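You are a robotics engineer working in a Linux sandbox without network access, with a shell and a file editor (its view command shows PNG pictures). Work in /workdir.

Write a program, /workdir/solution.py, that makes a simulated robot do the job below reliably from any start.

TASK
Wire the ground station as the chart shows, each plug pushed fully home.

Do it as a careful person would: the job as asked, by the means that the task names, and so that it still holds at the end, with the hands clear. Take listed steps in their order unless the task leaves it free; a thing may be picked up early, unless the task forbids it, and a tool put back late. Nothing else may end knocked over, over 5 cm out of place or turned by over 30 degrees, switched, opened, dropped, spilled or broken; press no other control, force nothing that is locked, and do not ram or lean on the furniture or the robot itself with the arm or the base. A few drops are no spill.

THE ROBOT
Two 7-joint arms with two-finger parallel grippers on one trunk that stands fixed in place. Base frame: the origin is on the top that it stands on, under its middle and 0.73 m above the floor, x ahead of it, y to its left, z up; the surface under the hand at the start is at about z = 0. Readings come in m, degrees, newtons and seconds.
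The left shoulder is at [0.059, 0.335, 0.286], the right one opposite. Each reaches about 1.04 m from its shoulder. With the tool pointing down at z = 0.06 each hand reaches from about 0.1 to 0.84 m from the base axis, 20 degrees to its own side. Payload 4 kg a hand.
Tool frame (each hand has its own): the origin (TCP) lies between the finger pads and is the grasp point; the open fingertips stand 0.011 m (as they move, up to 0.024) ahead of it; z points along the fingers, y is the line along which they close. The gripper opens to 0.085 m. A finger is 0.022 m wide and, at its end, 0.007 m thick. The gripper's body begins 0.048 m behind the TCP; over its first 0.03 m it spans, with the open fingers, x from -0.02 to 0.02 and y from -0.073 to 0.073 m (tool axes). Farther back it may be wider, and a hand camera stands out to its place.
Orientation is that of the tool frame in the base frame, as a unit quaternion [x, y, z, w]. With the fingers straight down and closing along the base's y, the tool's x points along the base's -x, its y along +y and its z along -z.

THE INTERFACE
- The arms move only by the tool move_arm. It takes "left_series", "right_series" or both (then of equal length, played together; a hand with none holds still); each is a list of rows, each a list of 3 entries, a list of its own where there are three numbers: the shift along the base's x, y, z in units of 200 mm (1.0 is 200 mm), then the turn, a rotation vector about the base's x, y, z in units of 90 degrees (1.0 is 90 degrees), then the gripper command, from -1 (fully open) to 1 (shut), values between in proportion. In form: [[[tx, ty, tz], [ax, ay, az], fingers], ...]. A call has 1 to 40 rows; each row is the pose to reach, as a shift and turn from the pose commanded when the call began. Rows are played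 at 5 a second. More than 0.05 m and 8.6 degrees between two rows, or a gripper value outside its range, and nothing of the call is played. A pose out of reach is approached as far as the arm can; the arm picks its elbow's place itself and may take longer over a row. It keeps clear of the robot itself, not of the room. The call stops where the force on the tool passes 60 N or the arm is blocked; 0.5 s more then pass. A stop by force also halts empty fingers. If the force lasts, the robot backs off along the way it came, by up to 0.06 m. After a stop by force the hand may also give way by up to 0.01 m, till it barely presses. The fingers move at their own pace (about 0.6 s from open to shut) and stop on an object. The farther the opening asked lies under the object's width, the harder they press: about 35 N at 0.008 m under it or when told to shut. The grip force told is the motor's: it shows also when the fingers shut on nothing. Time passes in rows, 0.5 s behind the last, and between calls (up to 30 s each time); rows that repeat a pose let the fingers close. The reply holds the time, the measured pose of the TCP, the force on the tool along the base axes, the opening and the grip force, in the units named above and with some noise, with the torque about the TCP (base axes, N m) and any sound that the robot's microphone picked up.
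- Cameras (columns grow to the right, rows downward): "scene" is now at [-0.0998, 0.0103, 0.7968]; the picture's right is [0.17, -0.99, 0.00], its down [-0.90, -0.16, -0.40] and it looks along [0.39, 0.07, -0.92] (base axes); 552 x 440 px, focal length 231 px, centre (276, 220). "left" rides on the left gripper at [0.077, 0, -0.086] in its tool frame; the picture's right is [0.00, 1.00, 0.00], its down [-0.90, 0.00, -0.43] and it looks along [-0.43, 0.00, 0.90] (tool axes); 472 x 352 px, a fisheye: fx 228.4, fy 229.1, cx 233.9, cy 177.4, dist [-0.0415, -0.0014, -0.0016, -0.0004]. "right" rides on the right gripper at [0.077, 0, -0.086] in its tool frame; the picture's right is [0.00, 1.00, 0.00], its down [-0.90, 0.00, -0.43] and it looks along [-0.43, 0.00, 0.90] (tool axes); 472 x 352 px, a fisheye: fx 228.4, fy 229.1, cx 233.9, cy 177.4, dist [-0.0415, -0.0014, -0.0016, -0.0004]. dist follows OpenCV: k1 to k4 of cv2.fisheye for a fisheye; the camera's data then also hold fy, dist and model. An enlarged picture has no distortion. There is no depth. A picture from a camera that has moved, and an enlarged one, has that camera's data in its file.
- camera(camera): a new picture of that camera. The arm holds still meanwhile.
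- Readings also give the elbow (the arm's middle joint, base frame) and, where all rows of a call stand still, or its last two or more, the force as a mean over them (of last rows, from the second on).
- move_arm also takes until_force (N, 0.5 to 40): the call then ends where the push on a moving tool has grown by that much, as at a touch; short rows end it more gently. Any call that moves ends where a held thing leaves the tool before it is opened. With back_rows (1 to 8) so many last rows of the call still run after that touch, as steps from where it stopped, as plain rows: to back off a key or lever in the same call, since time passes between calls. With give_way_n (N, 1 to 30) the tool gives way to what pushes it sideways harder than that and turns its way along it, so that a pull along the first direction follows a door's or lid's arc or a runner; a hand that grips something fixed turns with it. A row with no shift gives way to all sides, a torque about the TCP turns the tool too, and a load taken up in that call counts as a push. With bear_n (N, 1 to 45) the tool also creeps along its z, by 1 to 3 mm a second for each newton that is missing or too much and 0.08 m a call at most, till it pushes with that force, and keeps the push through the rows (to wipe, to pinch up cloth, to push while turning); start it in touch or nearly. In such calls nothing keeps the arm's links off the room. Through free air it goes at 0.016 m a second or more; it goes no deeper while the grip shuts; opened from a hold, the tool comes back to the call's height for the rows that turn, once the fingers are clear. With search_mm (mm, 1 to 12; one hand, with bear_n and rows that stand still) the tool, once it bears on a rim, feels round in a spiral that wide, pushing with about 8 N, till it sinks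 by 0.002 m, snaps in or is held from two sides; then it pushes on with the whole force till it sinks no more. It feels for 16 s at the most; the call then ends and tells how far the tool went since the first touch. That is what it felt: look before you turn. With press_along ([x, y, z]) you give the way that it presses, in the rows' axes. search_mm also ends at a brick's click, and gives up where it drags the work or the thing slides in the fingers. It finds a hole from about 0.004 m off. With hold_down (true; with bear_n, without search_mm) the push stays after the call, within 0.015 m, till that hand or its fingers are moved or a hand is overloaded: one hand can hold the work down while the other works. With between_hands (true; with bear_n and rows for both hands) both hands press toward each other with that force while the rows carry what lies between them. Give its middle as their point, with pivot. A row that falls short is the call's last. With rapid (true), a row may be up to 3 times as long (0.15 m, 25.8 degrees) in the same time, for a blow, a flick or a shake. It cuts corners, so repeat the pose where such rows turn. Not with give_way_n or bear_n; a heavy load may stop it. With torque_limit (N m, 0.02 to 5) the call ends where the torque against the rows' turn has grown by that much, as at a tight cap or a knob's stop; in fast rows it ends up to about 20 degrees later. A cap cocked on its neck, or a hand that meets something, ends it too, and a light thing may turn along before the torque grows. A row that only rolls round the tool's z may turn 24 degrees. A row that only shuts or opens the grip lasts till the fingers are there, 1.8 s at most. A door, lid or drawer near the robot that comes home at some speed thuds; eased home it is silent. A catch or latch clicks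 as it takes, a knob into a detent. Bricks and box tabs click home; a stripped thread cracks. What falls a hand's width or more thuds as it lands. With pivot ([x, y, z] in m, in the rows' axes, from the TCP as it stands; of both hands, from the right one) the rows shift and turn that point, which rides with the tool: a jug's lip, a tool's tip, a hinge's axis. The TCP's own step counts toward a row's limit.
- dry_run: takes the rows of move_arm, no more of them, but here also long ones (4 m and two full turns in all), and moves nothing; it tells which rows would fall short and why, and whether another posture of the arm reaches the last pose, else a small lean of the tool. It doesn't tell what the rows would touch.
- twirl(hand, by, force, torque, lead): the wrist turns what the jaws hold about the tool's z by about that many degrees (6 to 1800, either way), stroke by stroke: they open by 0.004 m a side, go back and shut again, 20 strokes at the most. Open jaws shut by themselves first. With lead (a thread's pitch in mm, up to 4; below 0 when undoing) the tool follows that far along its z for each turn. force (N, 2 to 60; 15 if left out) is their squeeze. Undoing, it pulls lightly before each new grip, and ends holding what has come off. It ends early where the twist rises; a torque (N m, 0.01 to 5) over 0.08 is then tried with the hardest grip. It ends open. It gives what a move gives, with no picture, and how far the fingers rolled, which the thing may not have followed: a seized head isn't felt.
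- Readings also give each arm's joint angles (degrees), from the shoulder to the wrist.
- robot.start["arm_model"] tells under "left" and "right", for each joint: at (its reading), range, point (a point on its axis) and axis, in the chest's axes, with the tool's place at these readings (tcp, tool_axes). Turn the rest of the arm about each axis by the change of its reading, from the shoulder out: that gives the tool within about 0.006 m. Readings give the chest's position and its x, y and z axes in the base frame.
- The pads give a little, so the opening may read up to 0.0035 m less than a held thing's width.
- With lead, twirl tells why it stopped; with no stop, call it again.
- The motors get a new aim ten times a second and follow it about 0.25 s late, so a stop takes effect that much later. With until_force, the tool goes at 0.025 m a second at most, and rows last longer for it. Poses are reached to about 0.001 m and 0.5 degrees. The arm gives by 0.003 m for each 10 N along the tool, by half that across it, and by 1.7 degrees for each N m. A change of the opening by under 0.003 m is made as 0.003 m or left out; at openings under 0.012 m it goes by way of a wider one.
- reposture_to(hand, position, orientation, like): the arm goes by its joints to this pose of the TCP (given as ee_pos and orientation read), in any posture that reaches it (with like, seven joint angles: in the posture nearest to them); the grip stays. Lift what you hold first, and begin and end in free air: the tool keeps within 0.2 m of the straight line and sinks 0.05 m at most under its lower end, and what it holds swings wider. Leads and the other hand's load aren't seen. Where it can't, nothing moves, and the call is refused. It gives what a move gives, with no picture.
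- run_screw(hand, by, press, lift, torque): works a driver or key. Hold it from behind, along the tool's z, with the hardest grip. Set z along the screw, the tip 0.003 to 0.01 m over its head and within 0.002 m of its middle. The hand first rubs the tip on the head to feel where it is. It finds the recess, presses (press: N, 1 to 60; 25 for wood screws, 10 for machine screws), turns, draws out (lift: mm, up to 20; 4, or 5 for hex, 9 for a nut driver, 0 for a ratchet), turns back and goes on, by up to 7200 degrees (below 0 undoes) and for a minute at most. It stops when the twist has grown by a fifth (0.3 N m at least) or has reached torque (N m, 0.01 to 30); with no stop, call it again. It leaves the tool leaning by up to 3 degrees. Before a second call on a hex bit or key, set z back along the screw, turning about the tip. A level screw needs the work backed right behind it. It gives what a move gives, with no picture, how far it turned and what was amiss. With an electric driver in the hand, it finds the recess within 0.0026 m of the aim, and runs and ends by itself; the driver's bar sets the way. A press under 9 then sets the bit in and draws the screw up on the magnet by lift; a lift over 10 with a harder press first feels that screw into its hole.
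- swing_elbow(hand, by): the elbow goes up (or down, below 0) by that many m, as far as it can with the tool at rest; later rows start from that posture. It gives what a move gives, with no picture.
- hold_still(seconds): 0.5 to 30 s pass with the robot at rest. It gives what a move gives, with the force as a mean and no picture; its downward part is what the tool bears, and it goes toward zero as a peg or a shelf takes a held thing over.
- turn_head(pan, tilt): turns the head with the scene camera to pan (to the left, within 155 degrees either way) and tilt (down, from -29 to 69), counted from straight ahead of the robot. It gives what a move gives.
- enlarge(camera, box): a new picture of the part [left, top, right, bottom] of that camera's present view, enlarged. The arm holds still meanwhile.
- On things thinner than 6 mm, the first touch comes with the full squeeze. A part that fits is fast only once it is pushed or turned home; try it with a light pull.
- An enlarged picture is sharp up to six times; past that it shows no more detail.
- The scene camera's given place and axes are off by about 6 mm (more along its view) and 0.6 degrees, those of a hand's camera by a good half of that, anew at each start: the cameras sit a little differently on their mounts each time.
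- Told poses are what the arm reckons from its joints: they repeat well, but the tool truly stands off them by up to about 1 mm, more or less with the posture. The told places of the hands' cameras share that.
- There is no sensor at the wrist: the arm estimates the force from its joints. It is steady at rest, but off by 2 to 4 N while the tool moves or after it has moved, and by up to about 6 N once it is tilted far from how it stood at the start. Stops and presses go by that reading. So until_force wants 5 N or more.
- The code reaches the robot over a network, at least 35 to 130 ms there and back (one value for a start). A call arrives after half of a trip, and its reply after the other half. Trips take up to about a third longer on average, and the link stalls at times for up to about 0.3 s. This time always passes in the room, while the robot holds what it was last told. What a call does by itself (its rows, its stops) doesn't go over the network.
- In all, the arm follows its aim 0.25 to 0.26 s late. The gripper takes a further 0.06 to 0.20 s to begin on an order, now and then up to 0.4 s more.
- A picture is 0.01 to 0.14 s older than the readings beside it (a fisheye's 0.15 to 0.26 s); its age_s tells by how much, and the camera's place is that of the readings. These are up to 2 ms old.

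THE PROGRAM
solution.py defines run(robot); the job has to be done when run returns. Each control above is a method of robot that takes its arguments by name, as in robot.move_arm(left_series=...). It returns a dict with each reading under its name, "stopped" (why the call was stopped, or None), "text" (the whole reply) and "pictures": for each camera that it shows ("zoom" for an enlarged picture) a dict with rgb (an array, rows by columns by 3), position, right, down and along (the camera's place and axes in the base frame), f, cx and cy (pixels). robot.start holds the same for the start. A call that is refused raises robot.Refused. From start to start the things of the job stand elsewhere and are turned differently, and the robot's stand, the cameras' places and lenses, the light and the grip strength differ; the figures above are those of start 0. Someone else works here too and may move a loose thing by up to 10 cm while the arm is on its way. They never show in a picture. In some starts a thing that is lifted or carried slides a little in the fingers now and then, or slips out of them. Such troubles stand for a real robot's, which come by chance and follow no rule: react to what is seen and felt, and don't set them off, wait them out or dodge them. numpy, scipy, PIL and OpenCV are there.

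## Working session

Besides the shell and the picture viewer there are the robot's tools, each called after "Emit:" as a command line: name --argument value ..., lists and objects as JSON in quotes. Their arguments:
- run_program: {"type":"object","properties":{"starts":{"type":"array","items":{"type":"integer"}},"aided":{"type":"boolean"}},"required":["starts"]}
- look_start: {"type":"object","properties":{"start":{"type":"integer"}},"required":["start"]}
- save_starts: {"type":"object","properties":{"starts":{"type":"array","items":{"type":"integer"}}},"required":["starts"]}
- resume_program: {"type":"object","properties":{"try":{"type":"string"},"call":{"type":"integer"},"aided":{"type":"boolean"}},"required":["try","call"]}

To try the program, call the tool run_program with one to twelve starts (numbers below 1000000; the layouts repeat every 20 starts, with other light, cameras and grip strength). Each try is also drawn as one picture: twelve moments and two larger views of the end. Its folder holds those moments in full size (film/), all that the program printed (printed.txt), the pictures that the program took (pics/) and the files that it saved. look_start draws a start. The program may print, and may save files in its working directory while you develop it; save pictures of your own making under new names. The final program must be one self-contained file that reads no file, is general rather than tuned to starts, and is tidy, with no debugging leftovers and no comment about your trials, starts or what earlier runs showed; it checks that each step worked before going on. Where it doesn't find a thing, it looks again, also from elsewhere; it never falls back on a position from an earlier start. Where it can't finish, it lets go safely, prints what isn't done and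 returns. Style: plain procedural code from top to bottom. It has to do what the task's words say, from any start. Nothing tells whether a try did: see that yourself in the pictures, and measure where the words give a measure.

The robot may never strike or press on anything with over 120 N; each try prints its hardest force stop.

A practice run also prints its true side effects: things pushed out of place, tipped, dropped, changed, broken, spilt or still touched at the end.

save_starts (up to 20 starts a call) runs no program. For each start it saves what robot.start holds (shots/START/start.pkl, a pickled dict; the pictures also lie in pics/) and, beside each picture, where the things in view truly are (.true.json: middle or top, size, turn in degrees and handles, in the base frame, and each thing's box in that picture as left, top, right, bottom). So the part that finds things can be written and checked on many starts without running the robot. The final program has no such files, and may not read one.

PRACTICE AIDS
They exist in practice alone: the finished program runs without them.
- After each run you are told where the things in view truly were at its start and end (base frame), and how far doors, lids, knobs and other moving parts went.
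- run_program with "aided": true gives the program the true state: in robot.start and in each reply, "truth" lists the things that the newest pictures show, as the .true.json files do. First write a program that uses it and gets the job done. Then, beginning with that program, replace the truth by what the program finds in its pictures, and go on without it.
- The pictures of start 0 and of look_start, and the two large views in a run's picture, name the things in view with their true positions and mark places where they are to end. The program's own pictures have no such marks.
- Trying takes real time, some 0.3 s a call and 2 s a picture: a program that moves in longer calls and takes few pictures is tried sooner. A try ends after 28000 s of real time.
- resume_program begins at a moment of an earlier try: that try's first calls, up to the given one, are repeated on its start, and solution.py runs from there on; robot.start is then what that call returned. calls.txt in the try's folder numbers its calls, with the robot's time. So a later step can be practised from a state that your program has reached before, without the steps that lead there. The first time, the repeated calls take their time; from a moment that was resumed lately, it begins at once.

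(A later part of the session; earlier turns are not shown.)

```bash
cd /workdir && cat dev/p7_plan.py dev/p8_act.py dev/p9_main.py
```

```text
# ---------------------------------------------------------------- choosing how to take hold
# Obstacles are rows of x, y, z and radius. A grasp holds the plug's body or, if it names a run, its cord.

def balls(points, radius):
    points = np.reshape(points, (-1, 3))
    return np.column_stack([points, np.full(len(points), radius)])


def plug_balls(plug):
    axis = heading_vector(plug['heading'])
    return np.vstack([balls(plug['centre'] + np.outer(along, axis), radius) for along, radius in (
        (np.linspace(-0.007, 0.007, 4), BODY_SIDE), ([-0.015, -0.02], 0.004), ([0.016, 0.02, 0.024], 0.002))])


def fixed_obstacles(bot, sockets=()):
    """The station, plugs in the given sockets and bulky things on the table."""
    station, view = bot['station'], bot['view']
    v = np.arange(-STATION_HALF, STATION_HALF, 0.005)
    rows = [(-0.003, 0.003), (0, 0.025), (0, 0.05), (0, STATION_TOP), (0.015, STATION_TOP)] + [(0.03, z) for z in (0.08, 0.1, 0.12, 0.15)]
    points = [to_base(station, u, v, z) for u, z in rows]
    points += [to_base(station, np.arange(0, 0.1, 0.005), end, z) for end in v[[0, -1]] for z in (0.02, STATION_TOP)]
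    points += [view['points'][::8, ::8][view['bulky'][::8, ::8]] + 0.03 * UP]
    plugs = [balls(to_base(station, np.arange(-0.05, 0, 0.006), SOCKET_V[socket], SOCKET_Z), BODY_SIDE) for socket in sockets]
    return np.vstack([balls(np.vstack(points), 0.003)] + plugs)


def lead_obstacles(bot, lead, plug):
    """All plugs and cords but this plug and its own stretch of cord. A cord that may lie on the plug is raised."""
    found = []
    for other in bot['leads']:
        path = other['path'] if other is not lead else path_from(lead, plug)[30:]
        path = ndimage.zoom(path, (2, 1), order=1) if len(path) > 1 else path
        path[:, 2] -= 0.001
        along, across, _ = Rotation.from_euler('z', -plug['heading']).apply(path - plug['centre']).T
        crossing = (np.abs(along + 0.003) < 0.018) & (np.abs(across) < 0.004)
        if crossing.any() and view_values(bot['view'], bot['view']['maps'][other['ends'][0]['colour']], path[crossing]).max() > 0.5:
            path[:, 2] = np.maximum(path[:, 2], 0.014 - 0.2 * np.hypot(along, across))
        found += [balls(path, 0.002)] + [plug_balls(end) for end in other['ends'] if end is not plug]
    return np.vstack(found)


def clearance(pose, opening, obstacles):
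    """How far the gripper at that pose stays from the obstacles."""
    x, y, z = turn_of(pose).inv().apply(obstacles[:, :3] - pose[:3]).T
    above_tip = FINGERTIP - z
    heights = [0.0, 0.008, 0.016, 0.038, 0.051, 0.072, 0.095]
    wide = np.interp(above_tip, heights, np.r_[opening / 2 + np.array([0.007, 0.007, 0.013, 0.016, 0.032]), 0.058, 0.066])
    ahead = np.interp(above_tip, heights, [0.011, 0.011, 0.014, 0.014, 0.02, 0.022, 0.055])
    behind = np.interp(above_tip, heights, [0.011, 0.011, 0.014, 0.014, 0.02, 0.04, 0.1])
    gaps = np.max([np.abs(y) - wide, x - behind, -x - ahead, -above_tip], 0)
    return np.min(gaps - obstacles[:, 3])


def grasp_pose(grasp):
    """The fingertips' middle comes over the grasp's point at the grasp's height."""
    pose = make_pose(grasp['point'] * [1, 1, 0] + grasp['tips'] * UP, grasp['heading'], grasp['lean'])
    return drawn_back(pose, FINGERTIP - 0.0013 * bool(np.any(grasp['lean'])))


def body_grasp(plug, tips, opening=NARROW_OPENING):
    return {'point': plug['centre'] - GRASP_BACK * heading_vector(plug['heading']), 'heading': plug['heading'],
            'tips': plug['centre'][2] - BODY_SIDE + tips, 'lean': np.zeros(3), 'opening': opening, 'run': None, 'cost': 0.0}


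def upright_grasps(plug):
    """The grasps from which a plug can go straight into a socket."""
    return [dict(body_grasp(plug, tips, opening), cost=cost) for tips, opening, cost in (
        (0.0018, NARROW_OPENING, 0.0), (0.0045, NARROW_OPENING, 0.1), (0.0045, 0.017, 0.3))]


def shifting_grasps(bot, lead, plug):
    """The grasps by which a plug can be moved on the table: leaning away from the station, or by its cord."""
    upright = upright_grasps(plug)
    path = path_from(lead, plug)
    for k in range(3, min(len(path) - 8, 40), 2):
        towards = path[k - 1] - path[k + 1]
        upright.append({'point': path[k], 'heading': np.arctan2(towards[1], towards[0]), 'tips': 0.0008, 'lean': np.zeros(3),
                        'opening': 0.014, 'run': 0.006 * k, 'cost': 0.5 + 0.04 * k})
    grasps = list(upright)
    side = heading_vector(bot['station']['yaw'] + np.pi / 2)
    for grasp in upright[:1] + upright[2:6]:
        for lean in np.radians([7, 13, 19, 25, 30]):
            across = abs(np.sin(grasp['heading'] - bot['station']['yaw']))
            rise = np.sin(lean) * (across * (grasp['opening'] / 2 + 0.005) + (1 - across) * FINGER_SIDE)
            if grasp['run'] is None or lean < 0.25:
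                grasps.append(dict(grasp, lean=-lean * side, tips=max(grasp['tips'], 0.001 + rise), cost=grasp['cost'] + 0.2 + 1.2 * lean))
    return grasps + [dict(grasp, heading=grasp['heading'] + np.pi, cost=grasp['cost'] + 0.3) for grasp in grasps]


def rated_grasps(bot, plug, grasps, fixed, loose):
    """The grasps with room for the gripper, for either hand, each with its cost, the best first."""
    rated = []
    for grasp in grasps:
        pose = grasp_pose(grasp)
        room = clearance(pose, grasp['opening'], loose)
        if clearance(pose, grasp['opening'], fixed) > 0 and room > -0.002:
            for hand in bot['stations']:
                failed = sum(hand == earlier['hand'] and np.linalg.norm(grasp_pose(earlier) - pose) < 0.012 for earlier in bot['failed'])
                cost = grasp['cost'] + 1.5 * ramp(-room, -0.0004, 0.002) + strain(bot, hand, pose) + 0.8 * failed
                if strain(bot, hand, pose) < 1.1:
                    rated.append(dict(grasp, hand=hand, cost=cost))
    return sorted(rated, key=lambda grasp: grasp['cost'])


def socket_pose(bot, hand, socket, gap, hold):
    """The pose that brings a held plug's body to that gap before the socket."""
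    station = bot['stations'][hand]
    pose = make_pose(np.zeros(3), station['yaw'], hold['lean'] * heading_vector(station['yaw'] + np.pi / 2))
    return shifted(pose, to_base(station, -gap, SOCKET_V[socket], SOCKET_Z) - turn_of(pose).apply(hold['nose']))


def hold_of(grasp, plug):
    """Where the grasp leaves the body's front end in the tool frame."""
    pose = grasp_pose(grasp)
    return {'nose': turn_of(pose).inv().apply(plug['centre'] + BODY_END * heading_vector(plug['heading']) - pose[:3]), 'lean': 0.0}


# ---------------------------------------------------------------- choosing the next step
# A step takes a plug by a grasp and either puts it into a socket or sets it down at a pose.

def plugging_steps(bot, lead, plug, socket):
    if plug['socket'] is not None:
        grasps = [dict(body_grasp(plug, 0.0018), hand=hand) for hand in bot['stations']]
    else:
        grasps = rated_grasps(bot, plug, upright_grasps(plug), fixed_obstacles(bot), lead_obstacles(bot, lead, plug))
    steps = []
    for grasp in grasps:
        effort = strain(bot, grasp['hand'], socket_pose(bot, grasp['hand'], socket, 0.0, hold_of(grasp, plug)))
        turn = abs(np.diff([twist_of(bot, grasp['hand'], make_pose(place, heading)) - SIDES[grasp['hand']] * -from_shoulder(grasp['hand'], place)[1]
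                            for place, heading in ((plug['centre'], plug['heading']), (socket_place(bot['station'], socket), bot['station']['yaw']))])[0])
        if effort < 1.1:
            steps.append({'lead': lead, 'plug': plug, 'grasp': grasp, 'socket': socket,
                          'cost': grasp['cost'] + effort + 0.8 * ramp(turn, 2.8, 4.2)})
    return sorted(steps, key=lambda step: step['cost'])


def resting_cost(bot, lead, plug, centre, heading, fixed, loose):
    """How ill a place on the table suits a plug that is to be picked up from there."""
    u, v = to_station(bot['station'], centre)
    other = other_end(lead, plug)
    taut = 0.0 if other is None else ramp(np.linalg.norm(centre - other['centre']), 0.41, 0.47)
    if u > -0.05 or u < -0.3 or abs(v + 0.015) > 0.335 or (taut > 0.2 and other['socket'] is not None):
        return np.inf
    pose = grasp_pose(body_grasp({'centre': centre, 'heading': heading}, 0.0018))
    return (2 * ramp(-clearance(pose, NARROW_OPENING, fixed), -0.015, 0.005) + ramp(-clearance(pose, NARROW_OPENING, loose), -0.02, 0.0)
            + min(strain(bot, hand, pose) for hand in bot['stations']) + 0.5 * taut + ramp(abs(v + 0.015), 0.28, 0.335))


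def shifting_steps(bot, lead, plug):
    """Ways to bring a plug to a place where it can be taken from straight above."""
    loose, filled = lead_obstacles(bot, lead, plug), fixed_obstacles(bot, range(len(SOCKET_V)))
    if plug['socket'] is None:
        grasps = rated_grasps(bot, plug, shifting_grasps(bot, lead, plug), fixed_obstacles(bot), loose)
    else:
        grasps = [dict(body_grasp(plug, 0.0018), hand=hand) for hand in bot['stations']]
    places = []
    for du, dv, turn in itertools.product(np.arange(-0.16, 0.161, 0.02), np.arange(-0.16, 0.161, 0.02), (0, -0.7, 0.7)):
        shift = to_base(bot['station'], du, dv) - bot['station']['origin'] + (BODY_SIDE - plug['centre'][2]) * UP
        if 0.035 < np.hypot(du, dv) < 0.17:
            cost = resting_cost(bot, lead, plug, plug['centre'] + shift, plug['heading'] + turn, filled, loose)
            places.append((cost + 5 * np.hypot(du, dv) + 0.5 * abs(turn), shift, turn))
    places.sort(key=lambda place: place[0])
    steps = []
    for grasp in grasps[:12]:
        far_back = grasp['run'] is not None and grasp['run'] > 0.045
        pull = unit(grasp['point'] - plug['centre'])
        for cost, shift, turn in places:
            target = grasp_pose(dict(grasp, point=grasp['point'] + shift, heading=grasp['heading'] + turn, tips=grasp['tips'] + shift[2]))
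            suits = (turn == 0 or not (far_back or np.any(grasp['lean']))) and (not far_back or unit(shift) @ pull > 0.6)
            if np.isfinite(cost) and suits and strain(bot, grasp['hand'], target) < 0.8 and clearance(target, grasp['opening'], filled) > 0:
                steps.append({'lead': lead, 'plug': plug, 'grasp': grasp, 'socket': None, 'target': target, 'cost': grasp['cost'] + cost})
                break
    return sorted(steps, key=lambda step: step['cost'])


def loop_of(station, pair):
    """About where a lead will lie once it joins the two sockets."""
    left, right = SOCKET_V[list(pair)]
    angle = np.linspace(0, np.pi, 40)
    depth = np.interp(abs(left - right), [0.06, 0.17, 0.33], [0.17, 0.15, 0.09])
    return to_base(station, -0.036 - depth * np.sin(angle) ** 0.7, (left + right) / 2 + (left - right) / 2 * np.cos(angle))


def opening_steps(bot, lead, pair):
    """The steps that begin a loose lead, dearer if its loop would come to lie on other plugs."""
    station = bot['station']
    ends = sorted(lead['ends'], key=lambda end: -to_station(station, end['centre'])[1])
    sockets = pair if len(ends) == 2 else [pair[int(to_station(station, ends[0]['centre'] - lead['path'][-1] + station['origin'])[1] < 0)]]
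    others = [end['centre'] for other in bot['leads'] if other is not lead for end in other['ends'] if end['socket'] is None]
    nearness = [np.linalg.norm(loop_of(station, pair)[:, :2] - centre[:2], axis=1).min() for centre in others]
    cost = 0.5 * np.sum(1 - ramp(np.array(nearness), 0.02, 0.06)) - 8 * to_station(station, lead['path'])[:, 0].mean() + 2 * (len(ends) < 2)
    options = [plugging_steps(bot, lead, end, socket) for end, socket in zip(ends, sockets)]
    cost += 0.5 * sum(not steps for steps in options)
    return [dict(step, cost=step['cost'] + cost + 3 * np.linalg.norm(step['plug']['centre'] - socket_place(station, step['socket'])))
            for steps in options for step in steps]


def is_cramped(bot, plug):
    """Whether the station, with its sockets filled, would leave no room to take the plug from straight above."""
    return clearance(grasp_pose(body_grasp(plug, 0.0018)), NARROW_OPENING, fixed_obstacles(bot, range(len(SOCKET_V)))) < 0


def sockets_of(lead):
    return tuple(sorted(end['socket'] for end in lead['ends'] if end['socket'] is not None))


def possible_steps(bot):
    """The steps worth taking, the most pressing first."""
    partner = {a: b for pair in bot['pairs'] for a, b in (pair, pair[::-1])}
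    taken = {socket for lead in bot['leads'] for socket in sockets_of(lead)}
    for lead in bot['leads']:
        for plug in lead['ends']:
            if plug['socket'] is not None and plug['socket'] not in bot['home']:
                yield from plugging_steps(bot, lead, plug, plug['socket'])
    for lead in bot['leads']:
        sockets = sockets_of(lead)
        if len(sockets) == 1 and partner[sockets[0]] not in taken and len(lead['ends']) == 2:
            plug = next(end for end in lead['ends'] if end['socket'] is None)
            steps = plugging_steps(bot, lead, plug, partner[sockets[0]])
            yield from (step for step in steps if step['cost'] < 1.5)
            yield from shifting_steps(bot, lead, plug)
            yield from steps
    loose = [lead for lead in bot['leads'] if not sockets_of(lead)]
    free = [pair for pair in bot['pairs'] if not taken & set(pair)]
    cramped = [(lead, plug) for lead in loose for plug in lead['ends'] if is_cramped(bot, plug)]
    for lead, plug in sorted(cramped, key=lambda item: to_station(bot['station'], item[1]['centre'])[0]):
        yield from shifting_steps(bot, lead, plug)
    steps = [step for lead in loose for pair in free if SOCKET_COLOURS[pair[0]] == lead['ends'][0]['colour']
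             for step in opening_steps(bot, lead, pair)]
    yield from sorted(steps, key=lambda step: step['cost'])
    yield from sorted((step for lead in loose for plug in lead['ends'] for step in shifting_steps(bot, lead, plug)),
                      key=lambda step: step['cost'])


def step_poses(bot, step):
    """The poses of a step from the hand's present place to the end."""
    grasp, hand = step['grasp'], step['grasp']['hand']
    pose = grasp_pose(grasp)
    way = way_over(present_pose(bot, hand), drawn_back(pose, HOVER)) + [pose, drawn_back(pose, 0.02)]
    if step['socket'] is None:
        return way + [step['target']]
    before, home = (socket_pose(bot, hand, step['socket'], gap, hold_of(grasp, step['plug'])) for gap in (0.03, -0.005))
    return way + way_over(pose, before, CARRY_HEIGHT) + [home]


def next_step(bot):
    for step in itertools.islice(possible_steps(bot), 60):
        if in_reach(bot, step['grasp']['hand'], step_poses(bot, step)):
            return step
    return None


# ---------------------------------------------------------------- taking, shifting and plugging in

def close_view(bot, hand, point, heading):
    """A top view of the point's surroundings from the hand camera."""
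    picture = hand_picture(bot, hand, point, 0.045)
    corner = point + 0.06 * (heading_vector(heading) + heading_vector(heading + np.pi / 2))
    return top_view([picture], corner, heading, (300, 300), 0.0004)


def sight_plug(bot, hand, plug):
    """The plug as the hand camera finds it near its expected place, or None."""
    view = close_view(bot, hand, plug['centre'], plug['heading'])
    seen = fit_plug(view, plug['colour'], plug['centre'], plug['heading'] + np.radians(np.arange(-12, 13, 4)), 0.01)
    seen = fit_plug(view, plug['colour'], seen['centre'], seen['heading'] + np.radians(np.arange(-3, 3.1, 1)), 0.002)
    return dict(seen, socket=plug['socket']) if seen['score'] > 0.45 else None


def sight_grasp(bot, step):
    """Corrects the step's grasp by the hand camera. Tells whether the lead still lies there."""
    grasp, plug = step['grasp'], step['plug']
    if grasp['run'] is None:
        seen = sight_plug(bot, grasp['hand'], plug)
        if seen is not None:
            turn = wrap(seen['heading'] - plug['heading'])
            grasp.update(point=seen['centre'] - GRASP_BACK * heading_vector(seen['heading']), heading=grasp['heading'] + turn)
            plug.update(centre=seen['centre'], heading=seen['heading'])
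        return seen is not None
    view = close_view(bot, grasp['hand'], grasp['point'], grasp['heading'])
    offsets = np.arange(-0.005, 0.0051, 0.0005)
    middles = grasp['point'] + np.outer(offsets, heading_vector(grasp['heading'] + np.pi / 2))
    points = middles[:, None] + np.outer(np.linspace(-0.008, 0.008, 9), heading_vector(grasp['heading']))
    tint = ndimage.gaussian_filter1d(view_values(view, view['maps'][plug['colour']], points).mean(1), 2)
    grasp['point'] = middles[tint.argmax()]
    return tint.max() > 0.5


def let_go(bot, hand, opening=NARROW_OPENING):
    """Opens the fingers and draws them off what they held."""
    set_fingers(bot, hand, opening)
    return arrive(bot, hand, [drawn_back(present_pose(bot, hand), HOVER)], 0.02, 0.004)


def take(bot, step):
    """Comes over the grasp, looks again, goes down and shuts. Tells whether the fingers hold what they should."""
    grasp, hand = step['grasp'], step['grasp']['hand']
    aim_fingers(bot, hand, grasp['opening'])
    if not arrive(bot, hand, way_over(present_pose(bot, hand), drawn_back(grasp_pose(grasp), HOVER))) or not sight_grasp(bot, step):
        return False
    pose = grasp_pose(grasp)
    if not arrive(bot, hand, [drawn_back(pose, 0.016)], 0.02, 0.001):
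        return False
    move(bot, hand, [pose], 0.004, until_force=8)
    if present_pose(bot, hand)[2] < pose[2] + 0.003:
        width = set_fingers(bot, hand, 0.0)
        if 0.0095 < width < 0.0145 if grasp['run'] is None else width < 0.006:
            return True
    let_go(bot, hand, grasp['opening'])
    return False


def shift(bot, step):
    """Carries what is held a little above the table to the step's target and sets it down."""
    hand, target = step['grasp']['hand'], step['target']
    way = [drawn_back(present_pose(bot, hand), 0.018), drawn_back(target, 0.018)]
    carried = arrive(bot, hand, way, 0.015, 0.004)
    if carried:
        move(bot, hand, [drawn_back(target, 0.002)], 0.004, until_force=8)
    let_go(bot, hand, step['grasp']['opening'] + 0.004)
    return carried


def pin_depth(bot, hand, socket, hold):
    """How far the held plug's pin reaches past the socket's face."""
    now = present_pose(bot, hand)
    return to_station(bot['stations'][hand], now[:3] + turn_of(now).apply(hold['nose']))[0] + PIN_LENGTHS[SOCKET_COLOURS[socket]]


def snapped(reply):
    return 'snap' in str(reply.get('heard'))


def push_home(bot, hand, socket, hold):
    """Pushes the plug in from just before its socket. Tells whether it snapped home."""
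    ahead = heading_vector(bot['stations'][hand]['yaw'])
    beyond = socket_pose(bot, hand, socket, -0.007, hold)
    if snapped(move(bot, hand, [beyond], 0.003, until_force=7)):
        return True
    if pin_depth(bot, hand, socket, hold) > 0.003:
        return snapped(move(bot, hand, [shifted(present_pose(bot, hand), 0.014 * ahead)], 0.002, until_force=20))
    still = [[[0, 0, 0], [0, 0, 0], bot['fingers'][hand]]] * 3
    return snapped(play(bot, hand, still, bear_n=20, search_mm=5, press_along=ahead.tolist()))


def see_hold(bot, hand, colour, hold):
    now = present_pose(bot, hand)
    picture = hand_picture(bot, hand, now[:3] + turn_of(now).apply([-0.002, 0, 0.02]), 0.026)
    return hold


def plug_in(bot, step):
    """Carries the held plug to the step's socket and pushes it home."""
    hand, socket, plug = step['grasp']['hand'], step['socket'], step['plug']
    hold = hold_of(step['grasp'], plug)
    home = False
    if plug['socket'] == socket:
        home = push_home(bot, hand, socket, hold)
    elif arrive(bot, hand, way_over(present_pose(bot, hand), socket_pose(bot, hand, socket, 0.035, hold), CARRY_HEIGHT), 0.03):
        hold = see_hold(bot, hand, plug['colour'], hold)
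        if arrive(bot, hand, [socket_pose(bot, hand, socket, PIN_LENGTHS[plug['colour']] + 0.005, hold)], 0.01, 0.0007):
            home = push_home(bot, hand, socket, hold)
    let_go(bot, hand)
    plug.update(socket=socket, centre=to_base(bot['stations'][hand], -BODY_END, SOCKET_V[socket], SOCKET_Z), heading=bot['station']['yaw'])
    sight_plug(bot, hand, plug)
    if home:
        bot['home'].add(socket)
    return home


# ---------------------------------------------------------------- the job

def get_ready(bot):
    """Finds the station, reads the chart and sets the cameras right. Gives what is amiss, or None."""
    bot['station'] = locate_station(bot)
    if bot['station'] is None:
        return 'The station was not found.'
    for hand in HANDS:
        choose_wrist(bot, hand)
        park(bot, hand)
    bot['pairs'] = look_at_chart(bot)
    if bot['pairs'] is None:
        return 'The chart could not be read.'
    face_leads(bot)
    for hand in HANDS:
        station = measure_station(bot, hand) if correct_hand_camera(bot, hand) else None
        if station is not None:
            bot['stations'][hand] = station
    if not bot['stations']:
        return 'Neither hand camera found the sockets.'
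    station = next(iter(bot['stations'].values()))
    correct_head_camera(bot, station)
    bot['station'] = station
    return None


def missing_pairs(bot):
    wired = [sockets_of(lead) for lead in bot['leads']]
    return [pair for pair in bot['pairs'] if pair not in wired or not set(pair) <= bot['home']]


def wire_up(bot):
    for _ in range(30):
        look_at_leads(bot)
        bot['home'] &= {socket for lead in bot['leads'] for socket in sockets_of(lead)}
        if not missing_pairs(bot):
            return
        step = next_step(bot)
        if step is None:
            return
        if not (take(bot, step) and (shift(bot, step) if step['socket'] is None else plug_in(bot, step))):
            bot['failed'].append(step['grasp'])


def run(robot):
    bot = {'robot': robot, 'readings': dict(robot.start), 'fingers': dict.fromkeys(HANDS, -1.0),
           'flipped': {hand: robot.start[hand + '_joint angles'][5] < 0 for hand in HANDS},
           'errors': {camera: np.zeros(6) for camera in HANDS + ('scene',)},
           'stations': {}, 'leads': [], 'home': set(), 'failed': []}
    amiss = get_ready(bot)
    if amiss:
        print(amiss, 'Nothing is wired.')
        return
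    wire_up(bot)
    print('Not wired:', missing_pairs(bot))
```

```bash
cd /workdir && cat dev/build.py dev/hooks.py dev/devtools.py dev/devextra.py dev/looks.py dev/lg.sh; ls runs; ls runs/013_start0 | head -60
```

```text
"""build.py [dev]: joins the parts into dev/core.py; 'dev' or 'final' also writes solution.py"""
import glob, sys
text = ''.join(open(f).read() for f in sorted(glob.glob('/workdir/dev/p[0-9]_*.py')))
open('/workdir/dev/core.py', 'w').write(text)
if 'final' in sys.argv: open('/workdir/solution.py', 'w').write(text)
if 'dev' in sys.argv: open('/workdir/solution.py', 'w').write(text + '\n\n' + open('/workdir/dev/hooks.py').read())
import sys; sys.path.insert(0, '/workdir/dev')
import devtools
devtools.install(globals())
"""Development hooks: logs robot calls and the main functions, keeps pictures."""
import sys, time, pickle, traceback, numpy as np, cv2, os
np.set_printoptions(precision=4, suppress=True, linewidth=200)
S = {'n': 0, 'depth': 0, 'truth': None, 'call': 0, 't': 0, 'pics': []}
def log(*a): print('%4d %6.1f ' % (S['call'], S['t']) + '  ' * S['depth'] + ' '.join(str(x) for x in a), file=S['f'], flush=True)
def brief(x):
    if isinstance(x, dict):
        if 'robot' in x: return 'bot'
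        if 'rgb' in x: return 'img'
        return '{' + ' '.join('%s=%s' % (k, brief(v)) for k, v in x.items() if k not in ('path', 'points', 'seen', 'partner', 'view', 'plugs')) + '}'
    if isinstance(x, (list, tuple)): return '[' + ' '.join(brief(v) for v in x[:8]) + ']'
    if isinstance(x, np.ndarray): return str(x).replace('  ', ' ') if x.size < 10 else 'arr'
    if isinstance(x, float): return '%.4g' % x
    return str(x)
def dump(name, obj): pickle.dump(obj, open('%03d_%s.pkl' % (S['call'], name), 'wb'))
class Spy:
    def __init__(s, robot): s._r = robot; s.start = robot.start; s.Refused = robot.Refused; S['truth'] = robot.start.get('truth')
    def __getattr__(s, name):
        def call(**kw):
            t = time.time(); S['call'] += 1
            r = getattr(s._r, name)(**kw); t = time.time() - t
            S['t'] = r.get('time_s', S['t'])
            if r.get('truth') and name in ('enlarge', 'camera'): S['truth'] = r['truth']
            if name in ('move_arm', 'reposture_to', 'swing_elbow'):
                h = kw.get('hand') or ('left' if 'left_series' in kw else 'right')
                o = {k: v for k, v in kw.items() if k in ('until_force', 'bear_n', 'search_mm')}
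                went = [v for k, v in r.items() if 'first touch' in k]
                log('>', h[0], len(kw.get(h + '_series', [])), o or '', r[h + '_ee_pos'], 'F', r[h + '_contact_force'], 'w', r[h + '_gripper_width'], 'J', [int(j) for j in r[h + '_joint angles']], 'E', [round(e, 2) for e in r[h + '_elbow']], r.get('heard') or '', went or '', (r['stopped'] or '')[:110], '%.1fs' % t)
            elif name == 'dry_run' and 'short' in r['text']: log('>', 'dry', r['text'][:150])
            return r
        return call
def install(g):
    import importlib, devextra
    def wrap(name):
        f = g[name]
        def w(*a, **k):
            log(name, brief([x for x in a if not isinstance(x, dict)])); S['depth'] += 1
            try: r = f(*a, **k)
            finally: S['depth'] -= 1
            if r is not None: log('=', brief(r))
            return r
        g[name] = w
    devextra.patch(g, S, log, dump)
    for n in devextra.LOGGED:
        if n in g: wrap(n)
    run = g['run']
    def dev_run(robot):
        S['f'] = open('log.txt', 'w'); t = time.time()
        try: run(Spy(robot))
        except Exception: traceback.print_exc(file=S['f']); traceback.print_exc(limit=-2)
        log('real time %.0f' % (time.time() - t))
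    g['run'] = dev_run
import numpy as np, cv2, time
LOGGED = 'locate_station choose_wrist look_at_chart measure_station correct_hand_camera take shift plug_in push_home sight_plug see_hold'.split()
def patch(g, S, log, dump):
    def truth_plugs():
        out = []
        for t in S['truth'] or []:
            if 'plug' in t['name']: out.append((t['name'][0], np.array(t['centre']), t.get('tilt')))
        return out
    def near(p):
        T = truth_plugs()
        return min(T, key=lambda t: np.linalg.norm(t[1] - p)) if T else None
    def tag(bot, p):
        uv = g['to_station'](bot['station'], p['centre'])
        return ('S%d(%.1f,%.2f)' % (p['socket'], 1000 * p.get('gap', 0), p['score']) if p['socket'] is not None else
                '(%d,%d,%d;%.2f)' % (*(uv * 1000), np.degrees(g['wrap'](p['heading'] - bot['station']['yaw'])), p['score']))
    look = g['look_at_leads']
    def look_at_leads(bot, *a):
        t = time.time(); look(bot, *a); v = bot['view']
        im = np.clip(v['rgb'] * 110 / np.median(v['rgb'][..., 1]), 0, 255).astype(np.uint8)[..., ::-1].copy()
        px = lambda q: np.round(g['view_place'](v, q)[..., ::-1]).astype(np.int32)
        for k, lead in enumerate(bot['leads']):
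            c = [(255, 255, 255), (255, 255, 0), (255, 0, 255), (0, 0, 0), (255, 120, 0), (0, 255, 0), (0, 255, 0)][k % 7]
            for q in px(lead['path']): cv2.circle(im, tuple(q), 1, c, -1)
            for p in lead['ends']: cv2.arrowedLine(im, tuple(px(p['centre'])), tuple(px(p['centre'] + 0.03 * g['heading_vector'](p['heading']))), c)
        cv2.putText(im, str(S['call']), (5, 25), 0, 0.8, (255, 255, 255), 2)
        cv2.imwrite('%03d_look.png' % S['call'], im)
        dump('look', {'pictures': S['last'], 'station': bot['station'], 'stations': bot['stations'], 'truth': S['truth'], 'leads': bot['leads'], 'flipped': bot['flipped'], 'home': set(bot['home'])})
        log('LOOK', ' | '.join('RY'[l['ends'][0]['colour']] + ' ' + ' '.join(tag(bot, p) for p in l['ends']) + ' c%.0f' % l['cost'] for l in bot['leads']), '%.0fs' % (time.time() - t))
    g['look_at_leads'] = look_at_leads
    hp = g['head_pictures']
    def head_pictures(*a): S['last'] = hp(*a); return S['last']
    g['head_pictures'] = head_pictures
    ns = g['next_step']
    def next_step(bot):
        t = time.time(); s = ns(bot)
        if s:
            G = s['grasp']
            log('STEP', 'RY'[s['plug']['colour']], tag(bot, s['plug']), G['hand'], 'tips %.1f open %.0f lean %.0f run %s' % (G['tips'] * 1000, G['opening'] * 1000, np.degrees(np.linalg.norm(G['lean'])), G['run']),
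                'to', s['socket'] if s['socket'] is not None else (g['to_station'](bot['station'], s['target'][:3]) * 1000).round(), 'cost %.2f %.1fs' % (s['cost'], time.time() - t))
        else: log('STEP none')
        return s
    g['next_step'] = next_step
    hpic = g['hand_picture']
    def hand_picture(bot, hand, point, radius):
        p = hpic(bot, hand, point, radius); now = g['present_pose'](bot, hand); t = near(point)
        dump('hand', {'picture': p, 'pose': now, 'point': point, 'radius': radius, 'truth': t, 'w': bot['readings'][hand + '_gripper_width'], 'station': bot['stations'].get(hand)})
        if t and np.linalg.norm(t[1] - point) < 0.03: log('true', t[1], t[2], 'in tool', (g['turn_of'](now).inv().apply(t[1] - now[:3]) * 1000).round(1))
        return p
    g['hand_picture'] = hand_picture
    fs = g['fit_station']
    def fit_station(points, sockets):
        r = fs(points, sockets)
        if len(points) < 5: log('rings', list(map(int, sockets)), ((g['to_station'](r, np.array(points)) - np.c_[0 * np.array(sockets), g['SOCKET_V'][sockets]]) * 1000).round(1).tolist())
        return r
    g['fit_station'] = fit_station
"""looks.py run [from [to]]: sheet of the look pictures of a run"""
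import sys, glob, cv2, numpy as np
fs = sorted(glob.glob(f'/workdir/runs/{sys.argv[1]}*/*look.png'), key=lambda f: (f.rsplit('/', 1)[0], int(f.rsplit('/', 1)[1].split('_')[0])))
if len(sys.argv) > 2: fs = fs[int(sys.argv[2]):int(sys.argv[3]) if len(sys.argv) > 3 else None]
n = 3 if len(fs) > 6 else 2
k = 0.66 if n == 3 else 0.9
ims = []
for f in fs:
    im = cv2.imread(f); im = cv2.resize(im[40:470], None, fx=k, fy=k, interpolation=cv2.INTER_AREA)
    cv2.putText(im, f.split('/')[-2][4:] + ':' + f.split('/')[-1].split('_')[0], (5, im.shape[0] - 8), 0, 0.6, (255, 255, 255), 2); ims.append(im)
while len(ims) % n: ims.append(0 * ims[0])
cv2.imwrite('/workdir/tmp/a.png', np.vstack([np.hstack(ims[i:i + n]) for i in range(0, len(ims), n)]))
#!/bin/bash
# lg.sh run from to
awk -v a=$2 -v b=$3 '$1>=a && $1<=b' /workdir/runs/$1*/log.txt | sed -E 's/ E \[[^]]*\]//; s/stopped in row ([0-9]+).*: the force on the tool changed.*/FORCE r\1/; s/  +/ /g' | cut -c1-${4:-210}
002_start1
003_start0
004_start0
005_start0
006_start0
007_start0
007_start1
007_start2
007_start3
007_start4
007_start5
007_start6
007_start7
007_start8
007_start9
008_start10
008_start11
008_start12
008_start13
008_start14
008_start15
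008_start16
008_start17
008_start18
008_start19
009_start0
009_start3
010_start16
011_start0
011_start3
012_start21
012_start25
013_start0
016_hand.pkl
019_hand.pkl
022_hand.pkl
025_hand.pkl
028_hand.pkl
031_hand.pkl
034_hand.pkl
037_hand.pkl
042_look.pkl
042_look.png
045_hand.pkl
055_look.pkl
055_look.png
058_hand.pkl
063_hand.pkl
071_hand.pkl
074_look.pkl
074_look.png
077_hand.pkl
082_hand.pkl
089_hand.pkl
092_look.pkl
092_look.png
095_hand.pkl
100_hand.pkl
107_hand.pkl
110_look.pkl
110_look.png
113_hand.pkl
118_hand.pkl
125_hand.pkl
128_look.pkl
128_look.png
131_hand.pkl
136_hand.pkl
144_hand.pkl
147_look.pkl
147_look.png
150_hand.pkl
157_hand.pkl
160_look.pkl
160_look.png
163_hand.pkl
168_hand.pkl
174_hand.pkl
177_look.pkl
177_look.png
180_hand.pkl
190_look.pkl
190_look.png
193_hand.pkl
198_hand.pkl
204_hand.pkl
207_look.pkl
207_look.png
210_hand.pkl
220_look.pkl
220_look.png
223_hand.pkl
228_hand.pkl
```

```bash
cd /workdir && sed -n 1,5p runs/013_start0/log.txt | cut -c1-400; wc runs/013_start0/log.txt; grep -n "STEP\|LOOK" runs/013_start0/log.txt | cut -c1-220 | head -70
```

```text
   0    0.0 locate_station []
   6    1.2 = {origin=[0.4738 0.0107 0.  ] yaw=-0.005384}
   6    1.2 choose_wrist [left]
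   7    5.5 > l 16  [0.2816, 0.5357, 0.22] F [1.1, 0.7, -0.7] w 0.0852 J [-64, 6, -23, 117, 3, 56, 117] E [0.08, 0.37, 0.7]    2.8s
   7    5.5 choose_wrist [right]
  521  9219 51493 runs/013_start0/log.txt
29:  42   48.7 LOOK R (-253,-138,-86;0.82) (-282,301,93;0.83) c2 | R (-115,287,95;0.83) (-72,-150,-84;0.82) c2 | R (-131,117,83;0.82) (-186,-318,-97;0.75) c2 | Y (-111,-193,-79;0.75) (-174,240,91;0.79) c3 | Y (-238,-241,
30:  43   48.7 STEP R (-72,-150,-84;0.82) right tips 1.8 open 21 lean 0 run None to [-93. -66.] cost 0.82 3.1s
47:  55   74.0 LOOK R (-253,-138,-86;0.82) (-282,301,93;0.83) c-2 | R (-117,317,121;0.82) (-89,-79,-56;0.82) c2 | R (-132,117,78;0.82) (-186,-319,-97;0.75) c-2 | Y (-111,-193,-79;0.75) (-174,240,91;0.79) c-0 | Y (-238,-2
48:  56   74.0 STEP R (-89,-79,-56;0.82) right tips 1.8 open 21 lean 0 run None to 7 cost 1.31 2.8s
77:  74  106.6 LOOK R (-120,241,85;0.82) S7(-1.0,0.66) c2 | R (-253,-138,-86;0.82) (-282,301,93;0.83) c-2 | R (-131,117,78;0.76) (-186,-319,-97;0.75) c-2 | Y (-111,-193,-79;0.74) (-174,240,91;0.79) c-0 | Y (-238,-241,-10
78:  75  106.6 STEP R (-120,241,85;0.82) left tips 1.8 open 21 lean 0 run None to 3 cost 0.00 2.5s
106:  92  136.4 LOOK R S7(-1.0,0.67) S3(1.0,0.58) c-2 | R (-253,-138,-86;0.82) (-282,301,93;0.84) c-2 | R (-132,117,80;0.81) (-186,-319,-97;0.75) c-2 | Y (-111,-193,-79;0.74) (-174,240,91;0.79) c1 | Y (-238,-241,-101;0.7
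107:  93  136.4 STEP Y (-111,-193,-79;0.74) right tips 1.8 open 21 lean 0 run None to 8 cost 1.58 1.7s
135: 110  166.8 LOOK R S7(-1.0,0.67) S3(1.0,0.58) c-2 | R (-253,-138,-86;0.82) (-282,301,93;0.83) c-2 | R (-186,-319,-97;0.75) (-132,117,80;0.81) c-2 | Y (-166,168,95;0.79) S8(-0.0,0.67) c5 | Y (-238,-241,-101;0.70) (-25
136: 111  166.8 STEP Y (-166,168,95;0.79) left tips 1.8 open 21 lean 0 run None to 4 cost 0.00 1.6s
162: 128  211.3 LOOK R S7(-1.0,0.67) S3(1.0,0.58) c-0 | R (-253,-138,-86;0.82) (-282,301,93;0.84) c-2 | R (-130,115,87;0.83) (-186,-317,-97;0.76) c-1 | Y S8(1.0,0.67) (-28,38,-2;0.69) c3 | Y (-238,-241,-101;0.70) (-259,1
163: 129  211.3 STEP Y (-28,38,-2;0.69) left tips 1.8 open 21 lean 0 run None to 4 cost 0.00 1.5s
192: 147  241.4 LOOK R S7(-1.0,0.67) S3(1.9,0.59) c-1 | R (-253,-138,-86;0.82) (-282,301,93;0.84) c-2 | R (-130,115,87;0.82) (-186,-317,-97;0.76) c-1 | Y S8(1.0,0.67) S4(3.8,0.61) c-1 | Y (-238,-241,-101;0.70) (-259,194,
193: 148  241.4 STEP Y S4(3.8,0.61) left tips 37.8 open 21 lean 0 run None to 4 cost 0.00 1.5s
214: 160  262.3 LOOK R S7(-1.0,0.67) S3(1.9,0.59) c-1 | R (-253,-138,-86;0.82) (-282,301,93;0.84) c-2 | R (-130,115,87;0.82) (-186,-317,-97;0.76) c-1 | Y S8(1.0,0.67) S4(2.9,0.59) c-1 | Y (-238,-241,-101;0.70) (-259,194,
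215: 161  262.3 STEP R (-130,115,87;0.82) left tips 1.8 open 21 lean 0 run None to 0 cost 1.90 1.6s
238: 177  288.6 LOOK R S3(1.9,0.59) S7(-1.0,0.67) c-1 | R (-253,-138,-86;0.82) (-282,301,93;0.84) c-2 | R (-164,-126,-101;0.80) (-22,258,18;0.74) c2 | Y S8(1.0,0.67) S4(2.9,0.59) c1 | Y (-238,-241,-101;0.70) (-259,194,98
239: 178  288.6 STEP R (-22,258,18;0.74) left tips 3.8 open 21 lean 13 run None to [-112.  257.] cost 0.87 1.9s
256: 190  311.3 LOOK R S7(-1.0,0.67) S3(1.9,0.59) c-1 | R (-253,-138,-86;0.82) (-282,301,93;0.84) c-2 | R (-164,-126,-101;0.80) (-103,258,18;0.80) c3 | Y S8(1.0,0.67) S4(2.9,0.59) c1 | Y (-238,-241,-101;0.70) (-259,194,9
257: 191  311.3 STEP R (-103,258,18;0.80) left tips 1.8 open 21 lean 0 run None to 0 cost 1.70 2.3s
280: 207  335.9 LOOK R S7(-1.0,0.67) S3(1.9,0.59) c-1 | R (-253,-138,-86;0.82) (-282,301,93;0.84) c-2 | R (-165,-126,-101;0.80) (-22,266,29;0.73) c2 | Y S8(1.0,0.67) S4(2.9,0.59) c1 | Y (-238,-241,-101;0.71) (-259,194,98
281: 208  335.9 STEP R (-22,266,29;0.73) left tips 5.3 open 21 lean 19 run None to [-94. 244.] cost 0.91 2.1s
298: 220  360.9 LOOK R S7(-1.0,0.67) S3(1.9,0.59) c-1 | R (-253,-138,-86;0.82) (-282,301,93;0.84) c-2 | R (-167,-131,-103;0.80) (-83,248,20;0.79) c3 | Y S8(1.0,0.67) S4(2.9,0.59) c1 | Y (-238,-241,-101;0.70) (-259,194,98
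299: 221  360.9 STEP R (-83,248,20;0.79) left tips 1.8 open 21 lean 0 run None to 0 cost 1.61 1.6s
328: 239  402.0 LOOK R S0(6.7,0.63) (-167,-125,-103;0.80) c-1 | R S7(-1.0,0.67) S3(1.9,0.59) c-1 | R (-253,-138,-86;0.82) (-282,301,93;0.84) c-2 | Y S8(1.0,0.67) S4(2.9,0.59) c0 | Y (-238,-241,-101;0.70) (-259,194,98;0.7
329: 240  402.0 STEP R S0(6.7,0.63) left tips 37.8 open 21 lean 0 run None to 0 cost 0.00 2.2s
351: 253  430.5 LOOK R S0(-1.9,0.69) (-167,-125,-103;0.80) c-1 | R S7(-1.0,0.67) S3(1.9,0.59) c-1 | R (-253,-138,-86;0.82) (-282,301,93;0.85) c-2 | Y S8(1.0,0.67) S4(2.9,0.60) c0 | Y (-238,-241,-101;0.70) (-259,194,98;0.
352: 254  430.5 STEP R (-167,-125,-103;0.80) right tips 4.5 open 21 lean 0 run None to 6 cost 0.10 1.9s
380: 271  460.8 LOOK R S6(-1.0,0.63) S0(-1.9,0.68) c-1 | R S7(-1.0,0.67) S3(1.0,0.58) c1 | R (-253,-138,-86;0.82) (-282,301,93;0.84) c-2 | Y S8(1.0,0.67) S4(2.9,0.60) c-2 | Y (-238,-241,-101;0.70) (-259,194,98;0.78) c-1 
381: 272  460.8 STEP R (-253,-138,-86;0.82) right tips 1.8 open 21 lean 0 run None to 9 cost 3.34 2.4s
409: 289  489.7 LOOK R S6(-1.0,0.63) S0(-1.9,0.68) c-1 | R S7(-1.0,0.66) S3(1.0,0.58) c1 | R S9(-1.0,0.65) (-248,75,100;0.82) c2 | Y S8(1.0,0.67) S4(2.9,0.59) c-2 | Y (-249,173,121;0.78) (-238,-245,-101;0.70) c4 6s
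410: 290  489.7 STEP R (-248,75,100;0.82) left tips 1.8 open 21 lean 0 run None to 5 cost 0.00 1.6s
437: 306  519.7 LOOK R S6(-1.0,0.62) S0(-1.9,0.67) c-1 | R S7(-1.0,0.67) S3(1.9,0.59) c1 | R S9(-1.0,0.65) S5(-1.9,0.66) c-1 | Y S8(1.0,0.67) S4(2.9,0.61) c-1 | Y (-249,173,121;0.78) (-238,-245,-101;0.70) c-0 6s
438: 307  519.7 STEP Y (-238,-245,-101;0.70) left tips 1.8 open 21 lean 0 run None to 2 cost 4.04 1.3s
466: 324  551.2 LOOK R S6(-1.0,0.62) S0(-1.9,0.68) c-1 | R S7(-1.0,0.67) S3(1.0,0.59) c1 | R S9(-1.0,0.65) S5(-1.9,0.66) c-1 | Y (-276,216,-109;0.77) S2(6.7,0.65) c3 | Y S8(1.0,0.67) S4(2.9,0.60) c-1 6s
467: 325  551.2 STEP Y S2(6.7,0.65) left tips 37.8 open 21 lean 0 run None to 2 cost 0.00 1.2s
490: 339  573.6 LOOK R S0(-1.9,0.68) S6(-1.0,0.62) c-1 | R S3(1.9,0.58) S7(-1.0,0.67) c1 | R S9(-1.0,0.65) S5(-1.9,0.65) c-1 | Y (-276,215,-107;0.77) S2(1.0,0.62) c-1 | Y S8(1.0,0.67) S4(2.9,0.60) c-1 5s
491: 340  573.6 STEP Y (-276,215,-107;0.77) right tips 1.8 open 21 lean 0 run None to 1 cost 0.43 1.1s
520: 358  607.8 LOOK R S6(-1.0,0.63) S0(-1.9,0.68) c-0 | R S7(-1.0,0.66) S3(1.0,0.58) c1 | R S9(-1.0,0.65) S5(-1.9,0.66) c-1 | Y S1(-0.0,0.69) S2(1.0,0.62) c2 | Y S8(1.0,0.67) S4(2.9,0.60) c-1 7s
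```

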